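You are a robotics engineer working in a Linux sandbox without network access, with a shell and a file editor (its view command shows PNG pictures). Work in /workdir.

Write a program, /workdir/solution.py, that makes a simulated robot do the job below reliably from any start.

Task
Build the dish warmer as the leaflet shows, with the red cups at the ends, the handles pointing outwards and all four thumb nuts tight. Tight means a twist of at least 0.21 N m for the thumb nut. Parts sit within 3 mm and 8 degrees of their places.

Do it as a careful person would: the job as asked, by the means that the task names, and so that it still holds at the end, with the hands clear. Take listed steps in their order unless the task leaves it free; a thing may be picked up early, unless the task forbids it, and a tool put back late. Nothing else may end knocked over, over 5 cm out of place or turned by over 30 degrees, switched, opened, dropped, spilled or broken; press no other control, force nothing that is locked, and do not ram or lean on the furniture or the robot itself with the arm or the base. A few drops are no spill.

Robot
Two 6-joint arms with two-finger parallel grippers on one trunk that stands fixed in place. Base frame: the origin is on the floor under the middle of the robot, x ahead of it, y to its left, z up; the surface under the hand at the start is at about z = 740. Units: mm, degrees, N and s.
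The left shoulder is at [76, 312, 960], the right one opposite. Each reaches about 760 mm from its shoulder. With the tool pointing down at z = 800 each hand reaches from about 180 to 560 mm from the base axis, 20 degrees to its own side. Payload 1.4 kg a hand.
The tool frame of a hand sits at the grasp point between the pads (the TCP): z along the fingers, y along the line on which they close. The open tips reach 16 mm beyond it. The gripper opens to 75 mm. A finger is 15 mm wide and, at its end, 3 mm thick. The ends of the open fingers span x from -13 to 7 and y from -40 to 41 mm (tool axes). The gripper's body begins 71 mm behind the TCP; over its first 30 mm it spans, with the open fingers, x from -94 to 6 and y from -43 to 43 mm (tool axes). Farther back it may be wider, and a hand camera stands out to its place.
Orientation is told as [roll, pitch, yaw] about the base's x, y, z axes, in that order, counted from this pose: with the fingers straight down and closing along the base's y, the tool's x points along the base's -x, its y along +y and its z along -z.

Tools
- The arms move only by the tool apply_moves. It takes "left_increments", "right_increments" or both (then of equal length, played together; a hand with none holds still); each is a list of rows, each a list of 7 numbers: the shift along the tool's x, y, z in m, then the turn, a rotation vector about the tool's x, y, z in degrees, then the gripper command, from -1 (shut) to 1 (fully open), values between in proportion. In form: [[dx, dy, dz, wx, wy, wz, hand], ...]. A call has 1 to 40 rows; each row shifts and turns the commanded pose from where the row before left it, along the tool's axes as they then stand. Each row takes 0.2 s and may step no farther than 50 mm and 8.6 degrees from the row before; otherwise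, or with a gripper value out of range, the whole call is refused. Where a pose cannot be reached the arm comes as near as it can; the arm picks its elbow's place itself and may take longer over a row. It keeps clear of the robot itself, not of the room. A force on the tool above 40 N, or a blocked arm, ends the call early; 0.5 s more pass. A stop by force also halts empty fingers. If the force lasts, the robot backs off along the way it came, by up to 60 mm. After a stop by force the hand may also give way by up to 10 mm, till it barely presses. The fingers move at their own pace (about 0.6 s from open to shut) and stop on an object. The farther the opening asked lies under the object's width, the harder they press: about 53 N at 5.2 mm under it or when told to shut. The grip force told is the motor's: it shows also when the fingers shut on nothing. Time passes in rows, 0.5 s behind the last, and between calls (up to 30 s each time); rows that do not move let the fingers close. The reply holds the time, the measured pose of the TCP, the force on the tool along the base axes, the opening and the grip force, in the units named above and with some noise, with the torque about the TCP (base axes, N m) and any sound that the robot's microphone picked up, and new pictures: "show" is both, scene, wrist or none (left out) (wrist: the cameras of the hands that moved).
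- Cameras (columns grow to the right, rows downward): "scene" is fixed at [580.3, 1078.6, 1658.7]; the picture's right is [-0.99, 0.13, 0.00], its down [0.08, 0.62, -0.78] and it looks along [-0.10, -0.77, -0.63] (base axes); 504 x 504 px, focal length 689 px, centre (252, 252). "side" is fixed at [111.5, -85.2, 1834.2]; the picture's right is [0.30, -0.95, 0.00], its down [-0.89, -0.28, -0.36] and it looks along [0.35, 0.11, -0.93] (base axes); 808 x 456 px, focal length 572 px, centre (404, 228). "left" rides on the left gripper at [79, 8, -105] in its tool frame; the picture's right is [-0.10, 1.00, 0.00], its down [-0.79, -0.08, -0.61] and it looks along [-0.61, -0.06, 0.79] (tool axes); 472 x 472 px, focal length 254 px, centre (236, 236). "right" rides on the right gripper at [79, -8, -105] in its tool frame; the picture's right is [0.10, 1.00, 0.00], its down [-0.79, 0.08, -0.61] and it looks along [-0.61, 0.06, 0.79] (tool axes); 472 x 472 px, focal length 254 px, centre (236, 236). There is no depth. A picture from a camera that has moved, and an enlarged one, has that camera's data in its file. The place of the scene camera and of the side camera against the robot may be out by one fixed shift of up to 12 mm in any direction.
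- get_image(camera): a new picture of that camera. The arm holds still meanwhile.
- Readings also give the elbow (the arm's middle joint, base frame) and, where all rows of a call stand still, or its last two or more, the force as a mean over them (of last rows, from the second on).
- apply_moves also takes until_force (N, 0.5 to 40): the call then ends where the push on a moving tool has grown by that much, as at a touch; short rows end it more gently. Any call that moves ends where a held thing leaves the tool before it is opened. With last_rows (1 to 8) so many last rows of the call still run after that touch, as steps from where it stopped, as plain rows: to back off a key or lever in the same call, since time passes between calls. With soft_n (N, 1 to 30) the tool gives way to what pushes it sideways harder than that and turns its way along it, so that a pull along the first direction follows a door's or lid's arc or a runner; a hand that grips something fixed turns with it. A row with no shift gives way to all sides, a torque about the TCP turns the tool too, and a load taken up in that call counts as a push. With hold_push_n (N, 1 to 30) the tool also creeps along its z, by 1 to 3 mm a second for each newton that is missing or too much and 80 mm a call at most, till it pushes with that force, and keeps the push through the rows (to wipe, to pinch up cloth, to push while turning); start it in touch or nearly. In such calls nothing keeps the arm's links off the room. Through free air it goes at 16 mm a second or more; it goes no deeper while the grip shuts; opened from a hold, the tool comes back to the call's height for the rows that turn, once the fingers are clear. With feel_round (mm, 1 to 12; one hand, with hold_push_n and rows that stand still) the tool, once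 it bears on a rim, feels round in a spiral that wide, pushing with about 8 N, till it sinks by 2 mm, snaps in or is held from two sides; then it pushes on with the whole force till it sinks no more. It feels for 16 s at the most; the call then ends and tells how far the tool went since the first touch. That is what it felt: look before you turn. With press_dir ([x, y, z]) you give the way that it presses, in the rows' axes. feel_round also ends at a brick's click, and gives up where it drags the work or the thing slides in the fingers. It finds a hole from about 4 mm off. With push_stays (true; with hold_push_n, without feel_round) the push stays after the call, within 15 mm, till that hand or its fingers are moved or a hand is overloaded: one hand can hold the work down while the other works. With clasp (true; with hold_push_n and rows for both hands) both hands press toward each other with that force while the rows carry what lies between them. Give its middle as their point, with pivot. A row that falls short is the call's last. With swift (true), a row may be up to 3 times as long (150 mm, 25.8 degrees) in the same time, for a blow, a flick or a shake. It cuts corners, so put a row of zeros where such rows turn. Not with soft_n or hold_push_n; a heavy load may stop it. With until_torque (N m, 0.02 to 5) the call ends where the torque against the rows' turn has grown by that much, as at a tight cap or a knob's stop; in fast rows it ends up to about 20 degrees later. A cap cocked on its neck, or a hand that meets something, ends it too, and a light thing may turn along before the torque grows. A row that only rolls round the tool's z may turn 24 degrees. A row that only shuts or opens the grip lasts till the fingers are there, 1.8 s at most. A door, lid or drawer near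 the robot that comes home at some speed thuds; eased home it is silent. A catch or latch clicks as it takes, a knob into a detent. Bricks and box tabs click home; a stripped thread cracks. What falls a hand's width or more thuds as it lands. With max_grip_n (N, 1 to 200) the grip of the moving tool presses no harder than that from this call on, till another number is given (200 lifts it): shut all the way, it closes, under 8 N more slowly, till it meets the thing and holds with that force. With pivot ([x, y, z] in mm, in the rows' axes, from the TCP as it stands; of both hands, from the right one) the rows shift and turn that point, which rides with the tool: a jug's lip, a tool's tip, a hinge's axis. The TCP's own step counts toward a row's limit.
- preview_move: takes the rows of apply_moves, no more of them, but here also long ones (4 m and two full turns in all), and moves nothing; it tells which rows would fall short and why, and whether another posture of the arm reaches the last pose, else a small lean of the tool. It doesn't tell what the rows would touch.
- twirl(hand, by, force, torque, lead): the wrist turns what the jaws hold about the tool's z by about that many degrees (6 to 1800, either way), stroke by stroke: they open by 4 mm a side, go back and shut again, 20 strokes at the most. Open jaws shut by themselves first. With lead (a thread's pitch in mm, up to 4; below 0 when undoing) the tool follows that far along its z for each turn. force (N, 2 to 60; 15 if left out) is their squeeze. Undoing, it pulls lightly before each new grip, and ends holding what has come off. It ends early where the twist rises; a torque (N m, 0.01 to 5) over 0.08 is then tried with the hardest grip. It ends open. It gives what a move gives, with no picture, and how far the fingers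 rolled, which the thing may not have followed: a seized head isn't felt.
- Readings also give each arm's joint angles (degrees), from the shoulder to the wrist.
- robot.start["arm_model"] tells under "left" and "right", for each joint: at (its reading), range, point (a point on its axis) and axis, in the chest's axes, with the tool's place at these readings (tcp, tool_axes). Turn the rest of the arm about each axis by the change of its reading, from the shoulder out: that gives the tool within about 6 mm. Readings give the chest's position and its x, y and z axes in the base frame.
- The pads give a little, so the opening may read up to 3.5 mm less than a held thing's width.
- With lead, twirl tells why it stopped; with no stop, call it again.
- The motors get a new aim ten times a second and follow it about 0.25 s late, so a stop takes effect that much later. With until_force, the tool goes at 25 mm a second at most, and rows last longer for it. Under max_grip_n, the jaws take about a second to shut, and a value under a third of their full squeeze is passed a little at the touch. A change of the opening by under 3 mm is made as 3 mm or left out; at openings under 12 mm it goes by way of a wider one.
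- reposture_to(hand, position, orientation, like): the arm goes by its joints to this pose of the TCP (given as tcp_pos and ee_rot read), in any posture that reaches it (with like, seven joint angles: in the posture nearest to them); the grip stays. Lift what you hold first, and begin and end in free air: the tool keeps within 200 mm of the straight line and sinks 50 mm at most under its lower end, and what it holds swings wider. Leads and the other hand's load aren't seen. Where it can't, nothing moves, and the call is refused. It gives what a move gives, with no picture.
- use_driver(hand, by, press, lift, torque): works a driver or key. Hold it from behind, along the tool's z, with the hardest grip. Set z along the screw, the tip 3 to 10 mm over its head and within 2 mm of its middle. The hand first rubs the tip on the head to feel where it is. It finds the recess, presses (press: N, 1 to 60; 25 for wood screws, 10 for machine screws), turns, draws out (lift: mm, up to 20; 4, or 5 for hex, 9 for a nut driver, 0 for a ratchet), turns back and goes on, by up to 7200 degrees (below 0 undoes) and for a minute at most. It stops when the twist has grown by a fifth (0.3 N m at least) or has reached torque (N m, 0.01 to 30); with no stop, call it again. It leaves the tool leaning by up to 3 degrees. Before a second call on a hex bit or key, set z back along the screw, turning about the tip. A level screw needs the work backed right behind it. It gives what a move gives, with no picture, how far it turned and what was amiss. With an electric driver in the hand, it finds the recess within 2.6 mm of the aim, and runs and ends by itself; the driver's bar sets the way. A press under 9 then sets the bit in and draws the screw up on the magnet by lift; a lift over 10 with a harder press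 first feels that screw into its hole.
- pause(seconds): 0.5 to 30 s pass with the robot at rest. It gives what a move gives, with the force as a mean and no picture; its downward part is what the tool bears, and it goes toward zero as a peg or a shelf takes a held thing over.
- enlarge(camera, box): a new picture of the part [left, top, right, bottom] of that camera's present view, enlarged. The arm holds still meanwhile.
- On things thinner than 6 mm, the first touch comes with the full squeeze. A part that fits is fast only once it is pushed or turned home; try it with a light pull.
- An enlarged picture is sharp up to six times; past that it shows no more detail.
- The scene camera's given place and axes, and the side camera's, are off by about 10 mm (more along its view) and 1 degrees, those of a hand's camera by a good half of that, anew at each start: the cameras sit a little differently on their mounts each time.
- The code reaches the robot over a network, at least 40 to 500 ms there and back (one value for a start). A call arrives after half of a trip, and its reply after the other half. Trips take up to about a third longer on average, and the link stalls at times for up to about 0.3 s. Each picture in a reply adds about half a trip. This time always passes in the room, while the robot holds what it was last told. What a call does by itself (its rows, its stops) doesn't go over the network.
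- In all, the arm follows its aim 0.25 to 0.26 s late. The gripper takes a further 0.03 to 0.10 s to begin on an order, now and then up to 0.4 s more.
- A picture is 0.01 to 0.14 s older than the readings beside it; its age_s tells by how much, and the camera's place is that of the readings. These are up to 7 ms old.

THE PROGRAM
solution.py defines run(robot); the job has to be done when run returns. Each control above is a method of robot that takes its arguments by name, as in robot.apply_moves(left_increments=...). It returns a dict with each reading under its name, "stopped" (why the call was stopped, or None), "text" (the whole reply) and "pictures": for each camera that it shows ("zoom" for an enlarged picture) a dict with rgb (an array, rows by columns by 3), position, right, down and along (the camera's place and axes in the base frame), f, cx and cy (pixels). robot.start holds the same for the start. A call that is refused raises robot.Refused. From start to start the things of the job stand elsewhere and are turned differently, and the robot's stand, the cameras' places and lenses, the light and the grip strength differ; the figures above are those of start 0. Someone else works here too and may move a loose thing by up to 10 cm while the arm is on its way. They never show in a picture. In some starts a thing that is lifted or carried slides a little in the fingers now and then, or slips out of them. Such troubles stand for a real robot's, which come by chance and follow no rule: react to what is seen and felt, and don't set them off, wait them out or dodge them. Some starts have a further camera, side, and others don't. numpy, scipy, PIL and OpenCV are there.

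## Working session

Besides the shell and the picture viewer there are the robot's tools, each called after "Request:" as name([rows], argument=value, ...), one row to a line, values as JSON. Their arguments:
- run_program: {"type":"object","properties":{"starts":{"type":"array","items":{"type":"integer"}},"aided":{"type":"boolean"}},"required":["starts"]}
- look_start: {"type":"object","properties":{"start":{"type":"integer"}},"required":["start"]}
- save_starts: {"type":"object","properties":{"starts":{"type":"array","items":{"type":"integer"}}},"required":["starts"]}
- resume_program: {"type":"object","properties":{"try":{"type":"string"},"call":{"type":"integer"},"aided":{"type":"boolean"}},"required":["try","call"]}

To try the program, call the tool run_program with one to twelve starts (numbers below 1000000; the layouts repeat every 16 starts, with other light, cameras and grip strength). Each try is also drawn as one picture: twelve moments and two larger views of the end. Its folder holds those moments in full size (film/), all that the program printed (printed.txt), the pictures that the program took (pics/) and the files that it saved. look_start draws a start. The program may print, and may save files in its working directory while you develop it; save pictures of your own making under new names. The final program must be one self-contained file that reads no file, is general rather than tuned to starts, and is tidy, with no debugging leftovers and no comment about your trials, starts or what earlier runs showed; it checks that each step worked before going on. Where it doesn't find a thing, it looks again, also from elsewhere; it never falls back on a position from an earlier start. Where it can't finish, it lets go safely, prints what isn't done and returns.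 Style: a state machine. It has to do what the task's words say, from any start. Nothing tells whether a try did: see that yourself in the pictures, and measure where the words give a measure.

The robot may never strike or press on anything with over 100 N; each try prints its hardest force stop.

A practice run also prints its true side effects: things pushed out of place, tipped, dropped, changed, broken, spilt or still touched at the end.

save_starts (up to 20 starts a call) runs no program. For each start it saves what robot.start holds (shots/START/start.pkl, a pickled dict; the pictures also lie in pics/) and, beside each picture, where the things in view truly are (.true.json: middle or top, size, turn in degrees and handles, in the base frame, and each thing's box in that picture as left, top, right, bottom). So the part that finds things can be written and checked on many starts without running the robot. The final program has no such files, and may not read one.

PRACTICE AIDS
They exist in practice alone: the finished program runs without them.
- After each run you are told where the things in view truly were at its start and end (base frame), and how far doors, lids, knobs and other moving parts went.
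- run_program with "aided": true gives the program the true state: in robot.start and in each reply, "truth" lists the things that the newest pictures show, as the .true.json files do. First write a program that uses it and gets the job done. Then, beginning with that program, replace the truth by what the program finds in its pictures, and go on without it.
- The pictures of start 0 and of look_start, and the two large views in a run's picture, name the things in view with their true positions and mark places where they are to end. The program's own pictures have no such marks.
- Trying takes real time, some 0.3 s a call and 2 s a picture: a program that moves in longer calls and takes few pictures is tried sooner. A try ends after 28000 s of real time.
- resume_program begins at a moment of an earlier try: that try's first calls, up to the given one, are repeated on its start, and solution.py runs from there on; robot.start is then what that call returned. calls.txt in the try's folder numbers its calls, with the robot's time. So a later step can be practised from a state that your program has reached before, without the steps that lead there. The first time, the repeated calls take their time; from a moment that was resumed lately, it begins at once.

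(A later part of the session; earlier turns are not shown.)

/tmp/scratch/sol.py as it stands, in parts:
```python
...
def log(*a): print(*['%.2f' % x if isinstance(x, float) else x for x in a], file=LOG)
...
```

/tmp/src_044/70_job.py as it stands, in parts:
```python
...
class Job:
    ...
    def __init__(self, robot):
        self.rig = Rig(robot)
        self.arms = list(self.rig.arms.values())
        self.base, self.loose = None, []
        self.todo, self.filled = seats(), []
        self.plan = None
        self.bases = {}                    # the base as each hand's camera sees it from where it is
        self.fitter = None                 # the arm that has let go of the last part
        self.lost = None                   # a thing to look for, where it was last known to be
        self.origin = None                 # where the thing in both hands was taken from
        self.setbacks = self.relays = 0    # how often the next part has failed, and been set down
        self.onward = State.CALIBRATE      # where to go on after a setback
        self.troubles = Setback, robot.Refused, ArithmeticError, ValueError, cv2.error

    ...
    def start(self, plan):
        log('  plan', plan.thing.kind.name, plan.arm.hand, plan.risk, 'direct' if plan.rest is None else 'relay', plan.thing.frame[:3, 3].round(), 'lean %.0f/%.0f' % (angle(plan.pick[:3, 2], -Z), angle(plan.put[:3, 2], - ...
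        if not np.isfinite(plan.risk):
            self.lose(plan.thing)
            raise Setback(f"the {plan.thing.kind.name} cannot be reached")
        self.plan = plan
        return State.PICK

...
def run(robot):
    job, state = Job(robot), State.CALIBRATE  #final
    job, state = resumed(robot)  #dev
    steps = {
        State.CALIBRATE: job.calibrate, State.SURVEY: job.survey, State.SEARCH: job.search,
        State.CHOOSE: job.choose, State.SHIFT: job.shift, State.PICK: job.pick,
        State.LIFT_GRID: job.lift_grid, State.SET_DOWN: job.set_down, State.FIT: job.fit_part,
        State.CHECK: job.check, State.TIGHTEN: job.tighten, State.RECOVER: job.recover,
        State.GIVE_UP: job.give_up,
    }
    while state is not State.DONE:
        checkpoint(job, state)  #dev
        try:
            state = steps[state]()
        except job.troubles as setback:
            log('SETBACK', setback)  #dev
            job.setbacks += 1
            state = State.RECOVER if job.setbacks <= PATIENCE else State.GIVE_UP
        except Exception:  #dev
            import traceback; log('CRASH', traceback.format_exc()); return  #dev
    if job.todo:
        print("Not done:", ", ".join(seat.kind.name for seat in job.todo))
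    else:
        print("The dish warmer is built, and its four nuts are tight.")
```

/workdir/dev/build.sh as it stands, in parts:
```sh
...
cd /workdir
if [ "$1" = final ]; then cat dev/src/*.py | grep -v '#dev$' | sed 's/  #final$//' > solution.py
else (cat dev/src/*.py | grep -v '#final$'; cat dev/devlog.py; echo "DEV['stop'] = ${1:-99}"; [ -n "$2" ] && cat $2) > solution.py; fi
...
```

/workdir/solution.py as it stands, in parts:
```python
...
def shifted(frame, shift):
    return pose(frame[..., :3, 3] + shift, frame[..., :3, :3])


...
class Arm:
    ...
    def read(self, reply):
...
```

```bash
cd /workdir; cat dev/src/40_arm.py dev/src/45_calib.py dev/src/50_move.py | grep -v '#dev$'
```

```text
# ---------------------------------------------------------------- the arms

STIFFNESS = np.array([1.4, 1.4, 1.4, 0.7, 0.2, 0.2])    # of the joints, in N m a degree
STRETCHED = 26.0    # the elbow's least angle; with a straighter arm the force readings go wild


class Setback(Exception):
    """A step has not gone as it was meant to."""


class Stopped(Setback):
    """The robot has ended a move early."""


class Chain:
    """An arm's kinematics as its motors read them: yaw, three pitches, wrist yaw and roll."""

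    def __init__(self, model, chest):
        real = [0, 1, 3, 4, 5, 6]
        self.zero, self.limits = np.array(model["at"])[real], np.array(model["range"])[real]
        self.axes = unit(np.array(model["axis"])[real])
        self.points = np.array(model["point"])[real] + chest
        axes = Rotation.from_matrix(np.array(model["tool_axes"]).T).as_matrix()
        self.tool = pose(np.add(model["tcp"], chest), axes)
        if self.axes[5] @ axes[:, 2] < 0:    # in both arms, the roll counts the way that a nut tightens
            self.axes[5], self.zero[5], self.limits[5] = -self.axes[5], -self.zero[5], -self.limits[5, ::-1]
        self.wrist = self.points[4] + self.axes[4] * (self.axes[4] @ (self.points[5] - self.points[4]))

    def forward(self, joints):
        out = np.eye(4)
        for k, (axis, point) in enumerate(zip(self.axes, self.points)):
            turn = rot(np.multiply.outer(joints[..., k] - self.zero[k], axis))
            out = out @ pose(point - turn @ point, turn)
        return out @ self.tool

    def inverse(self, tool, stretched=-np.inf):
        """Joint angles with the elbow up; it stays at the stretched angle where the pose is too far."""
        def about(axis, a, b):
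            flat = np.sum(a * b, -1) - np.sum(a * axis, -1) * np.sum(b * axis, -1)
            return np.degrees(np.arctan2(np.sum(np.cross(a, b) * axis, -1), flat))

        def turned(axis, degrees):
            return rot(np.multiply.outer(degrees, axis))

        def flat(v):
            return v - np.multiply.outer(v @ pitch, pitch)

        yaw, pitch, _, _, swivel, roll = self.axes
        foot, shoulder, elbow, cuff = self.points[:4]
        moved = tool @ inv(self.tool)
        wrist = place(moved, self.wrist) - foot
        q1 = about(yaw, self.wrist - foot, wrist)
        back = turned(yaw, -q1)
        rotation, wrist = back @ moved[..., :3, :3], (back @ wrist[..., None])[..., 0] + foot
        side = np.cross(swivel, roll) @ pitch
        q5 = np.degrees(np.arcsin(np.clip(rotation @ roll @ pitch, -1, 1))
                        - np.arcsin(roll @ pitch)) * np.sign(side)
        total = about(pitch, turned(swivel, q5) @ roll, rotation @ roll)
        rest = turned(swivel, -q5) @ turned(pitch, -total) @ rotation
        q6 = about(roll, swivel, rest @ swivel)
        reach = flat(wrist - turned(pitch, total) @ (self.wrist - cuff) - shoulder)
        upper, lower = flat(elbow - shoulder), flat(cuff - elbow)
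        cosine = (np.sum(reach ** 2, -1) - upper @ upper - lower @ lower) / (
            2 * np.linalg.norm(upper) * np.linalg.norm(lower))
        bend = about(pitch, upper, lower)
        q3 = np.sign(bend) * np.degrees(np.arccos(np.clip(cosine, -1, 1))) - bend
        q3 = np.maximum(q3, stretched - self.zero[2])
        q2 = about(pitch, upper + turned(pitch, q3) @ lower, reach)
        return wrap(np.stack([q1, q2, q3, total - q2 - q3, q5, q6], -1) + self.zero)


def read_pose(reply, hand):
    turn = Rotation.from_euler("xyz", reply[hand + "_ee_rot"], degrees=True).as_matrix()
    return pose(reply[hand + "_tcp_pos"], turn @ DOWN)


def read_camera(picture):
    axes = np.array([picture[name] for name in ("right", "down", "along")]).T
    return pose(picture["position"], Rotation.from_matrix(axes).as_matrix())


def lead(joints, way):
    """How far the command has to lead each joint before it follows this way against its friction."""
    stretch = np.sin(joints[..., 1:2] * RAD) * np.eye(6)[1]
    return ([0, -0.05, -0.2, -0.03, 0, 0] - 0.4 * stretch
            + way * ([0.24, 0.88, 0.9, 0.74, 0.87, 0.8] + 0.92 * stretch))


class Arm:
    """One arm: where it is read to be, where it is told to be, and where it truly is."""

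    def __init__(self, hand, start):
        self.hand, self.side = hand, 1 if hand == "left" else -1
        self.chain = Chain(start["arm_model"][hand], np.array(start["chest position"]))
        self.picture = start["pictures"][hand]
        self.given_mount = inv(read_pose(start, hand)) @ read_camera(self.picture)
        self.errors = np.zeros(18)    # joint offsets, then steps of the arm's stand and camera
        self.load, self.burden = None, 0.0    # the thing in the hand, and the weight borne
        self.mishaps = []                     # poses of the tool at which something has failed
        self.read(start)
        self.command, self.jaws = self.joints, self.opening

    def read(self, reply):
        joints = self.chain.inverse(read_pose(reply, self.hand))
        if self.load:
            self.load.move(self.tool_at(joints) @ inv(self.tool))
        self.joints = joints
        self.posture = list(reply[self.hand + "_joint angles"])
        self.opening = reply[self.hand + "_grip_width"]
        self.twist = reply[self.hand + "_wrist_torque"][2]

    def stand(self, errors):
        foot = pose(self.chain.points[0])
        return nudged(foot, errors[6:12]) @ inv(foot)

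    def tool_at(self, joints, errors=None):
        errors = self.errors if errors is None else errors
        return self.stand(errors) @ self.chain.forward(joints + errors[:6])

    def camera_at(self, joints, errors):
        return self.tool_at(joints, errors) @ nudged(self.given_mount, errors[12:])

    @property
    def tool(self):
        return self.tool_at(self.joints)

    @property
    def mount(self):
        return nudged(self.given_mount, self.errors[12:])

    def joints_for(self, tool):
        joints = self.chain.inverse(inv(self.stand(self.errors)) @ tool, STRETCHED + self.errors[2])
        return joints - self.errors[:6]

    def room(self, joints):
        """Degrees left to a joint's limit, or to a stretched or folded elbow; negative if none."""
        low, high = self.chain.limits.T + [[3, 3, 0, 3, 12, 3], [-3, -3, -36, -3, -12, -3]]
        low[2] = STRETCHED + 0.3
        return np.minimum((joints - low) / [1, 1, 3, 1, 1, 1], high - joints).min(-1)

    def sag(self, joints):
        """How far the burden bends the joints at each of these postures."""
        rise = self.chain.forward(joints[..., None, :] + 0.01 * np.eye(6))[..., 2, 3]
        lever = (rise - self.chain.forward(joints)[..., None, 2, 3]) / (0.01 * RAD) / 1000
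        return self.burden * lever / STIFFNESS

    def paced(self, path):
        """Postures along a finely given path, as far apart as one row may take them."""
        tools = self.chain.forward(path)
        steps = gap(tools[:-1], tools[1:])
        rows = np.maximum(np.linalg.norm(steps[:, :3], axis=1) / (28 if self.load else 42),
                          np.linalg.norm(steps[:, 3:], axis=1) / 7.5)
        reached = np.r_[0, rows.cumsum()]
        share = np.linspace(0, reached[-1], int(reached[-1]) + 2)[1:]
        return np.column_stack([np.interp(share, reached, joint) for joint in path.T])

    def commands(self, path):
        """The joint commands that take the arm along a path in spite of its friction."""
        path = np.vstack([self.joints, path])
        steps = np.diff(path, axis=0)
        ways = np.sign(steps) * (abs(steps) > 0.02) * (np.ptp(path, axis=0) > 0.08)
        for k in range(1, len(ways)):
            ways[k] = np.where(ways[k] == 0, ways[k - 1], ways[k])
        return path + self.sag(path) + lead(path, np.vstack([ways[0], ways]))

    def rows(self, track):
        """Joint commands as the rows of a move."""
        tools = self.chain.forward(track)
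        steps = inv(tools[:-1]) @ tools[1:]
        grip = np.full(len(steps), np.clip(self.jaws / 37.5 - 1, -1, 1))
        return np.c_[steps[:, :3, 3] / 1000, rotvec(steps[:, :3, :3]), grip]


class Rig:
    """Sends the arms' moves to the robot and takes the pictures of the hand cameras."""

    def __init__(self, robot):
        self.robot = robot
        self.arms = {hand: Arm(hand, robot.start) for hand in HANDS}

    def call(self, name, **arguments):
        reply = getattr(self.robot, name)(**arguments)
        for arm in self.arms.values():
            if arm.hand + "_tcp_pos" in reply:
                arm.read(reply)
            if reply["stopped"]:
                arm.command = arm.joints
        for arm in self.arms.values():
            if arm.load and arm.opening < 4:
                raise Setback(f"the {arm.load.kind.name} has slipped out of the hand")
        return reply

    def anchor(self, arm):
        """Makes the robot's own command known again; the hand has to be in free air."""
        tool = arm.chain.forward(arm.joints)
        turn = Rotation.from_matrix(tool[:3, :3] @ DOWN).as_euler("xyz", degrees=True)
        joints = arm.joints
        with suppress(self.robot.Refused):
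            self.call("reposture_to", hand=arm.hand, position=tool[:3, 3].tolist(),
                      orientation=turn.tolist(), like=arm.posture)
            arm.command = joints

    def play(self, commands, rest=0, **options):
        """Runs the arms' joint commands together."""
        length = max(len(c) for c in commands.values())
        tracks = {arm: np.vstack([arm.command, c, np.tile(c[-1], (length - len(c) + rest, 1))])
                  for arm, c in commands.items()}
        turn = 25.5 if options.get("swift") else 8.5
        while True:
            rows = {arm: arm.rows(track) for arm, track in tracks.items()}
            long = np.flatnonzero(np.any([
                (np.linalg.norm(r[:, :3], axis=1) > 0.049) | (np.linalg.norm(r[:, 3:6], axis=1) > turn)
                for r in rows.values()], 0))
            if not len(long):
                break
            tracks = {arm: np.insert(t, long + 1, (t[long] + t[long + 1]) / 2, 0)
                      for arm, t in tracks.items()}
        for first in range(0, len(next(iter(rows.values()))), 40):
            reply = self.call("apply_moves", **options, **{
                arm.hand + "_increments": r[first:first + 40].tolist() for arm, r in rows.items()})
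            if reply["stopped"] or "out of reach" in reply["text"]:
                for arm in tracks:
                    arm.command = arm.joints
                raise Stopped(reply["stopped"] or "an arm has fallen short of its way")
        for arm, track in tracks.items():
            arm.command = track[-1]

    def follow(self, paths, free=True, **options):
        """Takes the arms along paths of joint angles; free says that they touch nothing."""
        paths = {arm: path.clip(*(arm.chain.limits + [2, -2]).T) for arm, path in paths.items()}
        self.play({arm: arm.commands(path) for arm, path in paths.items()}, 2, **options)
        for arm in paths:
            if free and not close(arm.tool, arm.tool_at(paths[arm][-1]), 18, 4):
                raise Setback("an arm has not got where it was sent")

    def glide(self, goals, pace=14.0, free=True):
        """Takes the tools in step along straight lines, each through its list of poses."""
        paths, tools = {arm: [] for arm in goals}, {arm: arm.tool for arm in goals}
        for stage in zip(*goals.values()):
            steps = np.array([gap(tools[arm], goal) for arm, goal in zip(goals, stage)])
            count = int(max(np.linalg.norm(steps[:, :3], axis=1).max() / pace,
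                            np.linalg.norm(steps[:, 3:], axis=1).max() / 5)) + 1
            for arm, step, goal in zip(goals, steps, stage):
                line = nudged(tools[arm], np.outer(np.arange(1, count + 1) / count, step))
                paths[arm] += list(arm.joints_for(line))
                tools[arm] = goal
        self.follow({arm: np.array(path) for arm, path in paths.items()}, free)

    def home_in(self, goals):
        """Takes the tools to poses close by, making up for what they fall short; says if they got there."""
        more = dict.fromkeys(goals, ORIGIN)    # for the arms that are not there yet
        for allowed in (2.2, 2.7, 3.5, 4, 4.5, 5, 5, 5):
            self.glide({arm: [shifted(goals[arm], more[arm])] for arm in more}, 6, free=False)
            misses = {arm: gap(arm.tool, goals[arm])[:3] for arm in more}
            more = {arm: np.clip(more[arm] + 0.4 * miss, -6, 6) for arm, miss in misses.items()
                    if np.linalg.norm(miss @ arm.tool[:3, :3] * [1, 0.6, 1]) > allowed}
            if not more:
                return True
        return False

    def jaws(self, openings, relax=False, squeeze=200):
        """Opens or shuts the hands; relax takes off whatever the arms press with."""
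        if relax:
            self.play({arm: arm.joints[None] + lead(arm.joints, 0) for arm in openings})
        for arm, opening in openings.items():
            arm.jaws = opening
        self.play({arm: arm.command[None] for arm in openings}, 1, max_grip_n=squeeze)

    def look(self, arm, points=None, margin=0.0, box=None):
        """A view of the hand's camera, enlarged round the points or to a box if given."""
        camera = arm.tool @ arm.mount
        if points is not None:
            view = View(arm.picture, camera)
            pixels = view.project(points)
            depth = np.linalg.norm(points - view.eye, axis=1).min()
            half = np.clip(np.ptp(pixels, axis=0).max() / 2 + margin * view.f / depth, 75, 236)
            middle = np.clip((pixels.min(0) + pixels.max(0)) / 2, half, view.size - half)
            box = np.r_[middle - half, middle + half]
        if box is None:
            picture = self.call("get_image", camera=arm.hand)["pictures"][arm.hand]
        else:
            box = [int(round(edge)) for edge in box]
            picture = self.call("enlarge", camera=arm.hand, box=box)["pictures"]["zoom"]
        return View(picture, camera, hand_screens(arm.opening) @ inv(arm.tool))


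# ---------------------------------------------------------------- calibration

def whitener(fitted, eye, slack):
    """Turns the error of a fitted pose into standard deviations."""
    return np.linalg.inv(np.linalg.cholesky(blur_of(fitted, eye, slack)))


class Calibration:
    """Finds the arms' errors from what each camera sees of its fingers and of the base."""

    EXPECTED = np.array([2.0] * 6 + [3, 3, 3, 0.7, 1.2, 0.7] + [7, 6, 8, 0.5, 0.5, 0.5])

    def __init__(self, arms):
        self.arms = arms
        self.fingers, self.sightings = {arm: [] for arm in arms}, {arm: [] for arm in arms}
        self.places = []    # x, y and heading of the base wherever it has stood

    def add_fingers(self, arm, fitted):
        slack = spread(0.1, 0.1, 0.03, 0.03)
        self.fingers[arm].append((fitted.frame, whitener(fitted, arm.given_mount[:3, 3], slack)))

    def add_place(self, frame):
        self.places.append([*frame[:2, 3], heading(frame)])

    def add_sighting(self, arm, view, fitted):
        white = whitener(fitted, view.eye, spread(0.4, 0.4, 0.12, 0.12))
        self.sightings[arm].append((arm.joints, view.camera, fitted.frame, white, len(self.places) - 1))

    @staticmethod
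    def frames(places):
        places = np.reshape(places, (-1, 3))
        return shifted(spin(places[:, 2]), np.c_[places[:, :2], np.full(len(places), TABLE)])

    def residuals(self, values):
        out = [np.ravel(values[36:] - np.ravel(self.places)) / 100]
        for arm, errors in zip(self.arms, values[:36].reshape(2, 18)):
            out.append(errors / self.EXPECTED)
            tool = arm.given_mount @ inv(nudged(arm.given_mount, errors[12:]))
            out += [white @ gap(frame, tool) for frame, white in self.fingers[arm]]
            if self.sightings[arm]:
                joints, camera, frame, white, index = map(np.array, zip(*self.sightings[arm]))
                base = camera @ inv(arm.camera_at(joints, errors)) @ self.frames(values[36:])[index]
                out.append(np.ravel(white @ gap(frame, base)[..., None]))
        return np.concatenate(out)

    def solve(self):
        """Corrects the arms and gives the pose of the base where it now stands."""
        start = np.concatenate([arm.errors for arm in self.arms] + self.places)
        values = least_squares(self.residuals, start, max_nfev=4).x
        values = least_squares(self.residuals, values, loss="soft_l1", f_scale=3, max_nfev=4).x
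        for arm, errors in zip(self.arms, values[:36].reshape(2, 18)):
            arm.errors = errors
        self.places = values[36:].reshape(-1, 3).tolist()
        return self.frames(self.places)[-1] if self.places else None


# ---------------------------------------------------------------- free paths and viewpoints

SKY = 75.0    # no loose part stands higher than this over the table

# What the arms keep clear of: the robot's own stand and shoulders, and the leaflet.
WALLS = np.array([hull(corners((-200, -440, 0), (180, 440, 860))),
                  hull(corners((-200, -400, 0), (125, 400, 1400))), LEAFLET])


def free_path(arm, goal, solids):
    """Postures from here to the goal, raised in the middle as far as it takes."""
    share = np.linspace(0, 1, 31)
    floor = hull(corners((-500, -1000, 0), (1200, 1000, TABLE + SKY - 25)))
    solids = np.concatenate([solids, floor[None]])
    best = None
    for lift in (0, 4, 9, 15, 22, 30, 40):
        bump = lift * np.sin(np.pi * share) ** 0.6
        path = arm.joints + np.outer(share, goal - arm.joints) + np.outer(bump, [0, -1, 0.4, 0, 0, 0])
        tools = arm.tool_at(path)
        room = hand_clearance(tools, max(arm.opening, arm.jaws), solids, 30)
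        if arm.load:
            skin = place(tools @ inv(arm.tool), arm.load.skin)
            room = np.minimum(room, clearance(skin, 0, solids, 30).min(-1))
        wanted = np.minimum(30, np.minimum(room[0] + 150 * share, room[-1] + 150 * (1 - share)))
        spare = (room - wanted).min()
        if best is None or spare > best[0]:
            best = spare, path
        if spare > -2:
            break
    return arm.paced(best[1])


def viewpoints(arm, target, distances, elevations, lowest):
    """Many postures from which the hand's camera has the target in the free part of its view."""
    count = 6000
    azimuth, rise = RANDOM.uniform(0, 360, count), RANDOM.uniform(*elevations, count)
    camera = spin(azimuth) @ spin(-90 - rise, X) @ spin(RANDOM.uniform(-180, 180, count))
    camera = shifted(camera, target)
    camera = camera @ pose(np.outer(-RANDOM.uniform(*distances, count), Z)) @ spin(-22, X)
    tools = camera @ inv(arm.mount)
    joints = arm.joints_for(tools)
    tcp = tools[:, :3, 3]
    good = (arm.room(joints) > 5) & (tools[:, 2, 2] < -0.6) & (tcp[:, 2] > TABLE + lowest)
    good &= tcp[:, 1] * arm.side > -120
    return joints[good][hand_clearance(tools[good], 0, WALLS, 20) > 15]


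def varied(postures, count, known):
    """Some of the postures that differ most from one another and from the known ones."""
    chosen = list(known)
    for _ in range(min(count, len(postures))):
        apart = np.linalg.norm((postures[:, None] - chosen) * [1, 1, 1, 1, 1, 0.5], axis=2).min(1)
        chosen.append(postures[apart.argmax()])
    return sorted(chosen[len(known):], key=lambda joints: joints[5])
```

```bash
cd /workdir; awk 'length>110{print FILENAME": "FNR": "$0}' solution.py; sed -i 's/self.troubles = Setback, robot.Refused, ArithmeticError, ValueError, cv2.error/self.troubles = Setback, robot.Refused, ArithmeticError, LookupError, ValueError, cv2.error/' dev/src/70_job.py; sed -n 1,22p dev/src/35_find.py; grep -n -B3 "^# -----" solution.py | grep -vE "^--$" | awk -F'[-:]' '{print}' | head -70; tail -28 solution.py
```

```text
solution.py: 2217:                 raised = {arm: [shifted(arm.tool, (ledge + 10 - z) * Z)] for arm, (_, _, z) in offsets.items()}


# ---------------------------------------------------------------- finding things

SLACK = spread(0.7, 0.7, 0.2, 0.2)    # how well the pose of a calibrated camera is known
EXACT = spread(0.1, 0.1, 0.02, 0.02)

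LEAFLET = hull(corners((750, -330, 0), (900, 330, 1000)))    # the room that it may take up


def lit_patches(shape, frame):
    """The patches of a shape that face the lamps, and their normals."""
    normals = shape.patches[1] @ frame[:3, :3].T
    return place(frame, shape.patches[0])[normals[:, 2] > 0.6], normals[normals[:, 2] > 0.6]


@dataclass(eq=False)
class Thing:
    """One thing: its pose, the covariance of that pose, and how well the pictures bear it out."""
    kind: Kind
    frame: np.ndarray
    doubt: np.ndarray = None
16-from scipy.spatial import ConvexHull
17-from scipy.spatial.transform import Rotation
18-
19:# ---------------------------------------------------------------- poses
103-    return np.diag(np.square([across, across, up, tilt, tilt, turn], dtype=float))
104-
105-
106:# ---------------------------------------------------------------- shapes
280-        return place(frame, point), tangent @ rotation, bright @ rotation, weight
281-
282-
283:# ---------------------------------------------------------------- the parts
440-    points = place(tools, balls[:, :3]) + balls[:, 4:] * apart[:, None]
441-    return clearance(points, balls[:, 3], solids, enough).min(-1)
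442-
443:# ---------------------------------------------------------------- fitting shapes to pictures
656-            + about(eye, fitted.frame, slack) + np.outer(sight, sight))
657-
658-
659:# ---------------------------------------------------------------- kinds of things and their seats
782-           for rod in RODS])
783-
784-
785:# ---------------------------------------------------------------- finding things
965-            weighed.append(thing)
966-    return compatible([thing for thing in weighed if thing.merit > 0.52], known)
967-
968:# ---------------------------------------------------------------- the arms
1251-        return View(picture, camera, hand_screens(arm.opening) @ inv(arm.tool))
1252-
1253-
1254:# ---------------------------------------------------------------- calibration
1307-        return self.frames(self.places)[-1] if self.places else None
1308-
1309-
1310:# ---------------------------------------------------------------- free paths and viewpoints
1364-
1365-
1366-
1367:# ---------------------------------------------------------------- choosing grasps
1667-    return best
1668-
1669-
1670:# ---------------------------------------------------------------- the job
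                    self.plan = plan_down(arm, self.solids())
                    self.set_down()
            with suppress(*self.troubles):
                if arm.load:
                    self.let_go(45)
                self.park(arm)
        return State.DONE


def run(robot):
    job, state = Job(robot), State.CALIBRATE
    steps = {
        State.CALIBRATE: job.calibrate, State.SURVEY: job.survey, State.SEARCH: job.search,
        State.CHOOSE: job.choose, State.SHIFT: job.shift, State.PICK: job.pick,
        State.LIFT_GRID: job.lift_grid, State.SET_DOWN: job.set_down, State.FIT: job.fit_part,
        State.CHECK: job.check, State.TIGHTEN: job.tighten, State.RECOVER: job.recover,
        State.GIVE_UP: job.give_up,
    }
    while state is not State.DONE:
        try:
            state = steps[state]()
        except job.troubles as setback:
            job.setbacks += 1
            state = State.RECOVER if job.setbacks <= PATIENCE else State.GIVE_UP
    if job.todo:
        print("Not done:", ", ".join(seat.kind.name for seat in job.todo))
    else:
        print("The dish warmer is built, and its four nuts are tight.")
```

```bash
cd /workdir; python3 - <<'E'
import re
p='dev/src/70_job.py'
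s=open(p).read()
old='''                raised = {arm: [shifted(arm.tool, (ledge + 10 - z) * Z)] for arm, (_, _, z) in offsets.items()}
'''
new='''                raised = {arm: [shifted(arm.tool, (ledge + 10 - offsets[arm][2]) * Z)] for arm in trims}
'''
assert s.count(old)==1
s=s.replace(old,new)
old='''            log('SETBACK', setback)  #dev
'''
new='''            log('SETBACK', setback)  #dev
            print("Setback:", setback)  #final
'''
assert s.count(old)==1
s=s.replace(old,new)
open(p,'w').write(s)
import glob
for k,p in enumerate(sorted(glob.glob('dev/src/*.py'))):
    s=open(p).read()
    s=s.strip('\n')+'\n'
    if k: s='\n\n'+s
    open(p,'w').write(s)
E
dev/build.sh final; awk 'length>110' solution.py | wc -l; python3 - <<'E'
import re
s=open('/workdir/solution.py').read()
print(len(re.findall(r'\n{4,}',s)), [m.start() for m in re.finditer(r'[^\n]\n\n(def |class |@)',s)])
print(re.findall(r' +\n',s)[:3])
import ast,builtins
t=ast.parse(s)
names={n.id for n in ast.walk(t) if isinstance(n,ast.Name) and isinstance(n.ctx,ast.Load)}
stored={n.id for n in ast.walk(t) if isinstance(n,ast.Name) and not isinstance(n.ctx,ast.Load)}|{n.name for n in ast.walk(t) if isinstance(n,(ast.FunctionDef,ast.ClassDef,ast.ExceptHandler))}|{a.arg for a in ast.walk(t) if isinstance(a,ast.arg)}|{(a.asname or a.name) for a in ast.walk(t) if isinstance(a,ast.alias)}
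print('undefined',names-stored-set(dir(builtins)))
attrs={n.attr for n in ast.walk(t) if isinstance(n,ast.Attribute)}
print('unused',stored-names-attrs)
E
rm -rf /tmp/src_final1; cp -r dev/src /tmp/src_final1; cp solution.py /tmp/final1.py; md5sum solution.py
```

```text
2417 solution.py
0
0 [29969, 58887, 79071]
[]
undefined set()
unused {None, '__init__', '_', 'run'}
1973a0a70947a1c64ef4411c5c4b0541  solution.py
```

```bash
cd /workdir; python3 - <<'E'
s=open('/workdir/solution.py').read()
for k in (29969, 58887, 79071): print(repr(s[k-100:k+100])); print()
E
grep -n "#dev\|#final" dev/src/*.py | grep -v "log(" | cut -c1-170
```

```text
'\n\n\n# ---------------------------------------------------------------- kinds of things and their seats\n\n@dataclass\nclass Site:\n    """Two opposite faces that the fingers can hold: their middle, normal,'

'ng) @ inv(arm.tool))\n\n\n# ---------------------------------------------------------------- calibration\n\ndef whitener(fitted, eye, slack):\n    """Turns the error of a fitted pose into standard deviation'

'   break\n    return best\n\n\n# ---------------------------------------------------------------- the job\n\nclass State(Enum):\n    CALIBRATE = auto()    # learn the errors of the arms and their cameras, an'

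dev/src/40_arm.py:166:        self.way = ways[-1]  #dev
dev/src/40_arm.py:186:        called(self, name, arguments, reply)  #dev
dev/src/40_arm.py:234:        before = {arm: arm.joints for arm in paths}  #dev
dev/src/40_arm.py:239:            record(arm, before[arm], paths[arm], free)  #dev
dev/src/70_job.py:220:                    shot(views[-2], tag='survey'); shot(views[-1], tag='survey')  #dev
dev/src/70_job.py:261:            shot(views[-1], tag='search')  #dev
dev/src/70_job.py:291:        if len(self.filled) >= DEV.get('stop', 99): return State.DONE  #dev
dev/src/70_job.py:446:        if DEV.get('dry'): thing.frame = route[-1]; return self.relayed(thing)  #dev
dev/src/70_job.py:670:            before = arm.joints[5]  #dev
dev/src/70_job.py:758:    job, state = Job(robot), State.CALIBRATE  #final
dev/src/70_job.py:759:    job, state = resumed(robot)  #dev
dev/src/70_job.py:768:        checkpoint(job, state)  #dev
dev/src/70_job.py:773:            print("Setback:", setback)  #final
dev/src/70_job.py:776:        except Exception:  #dev
```

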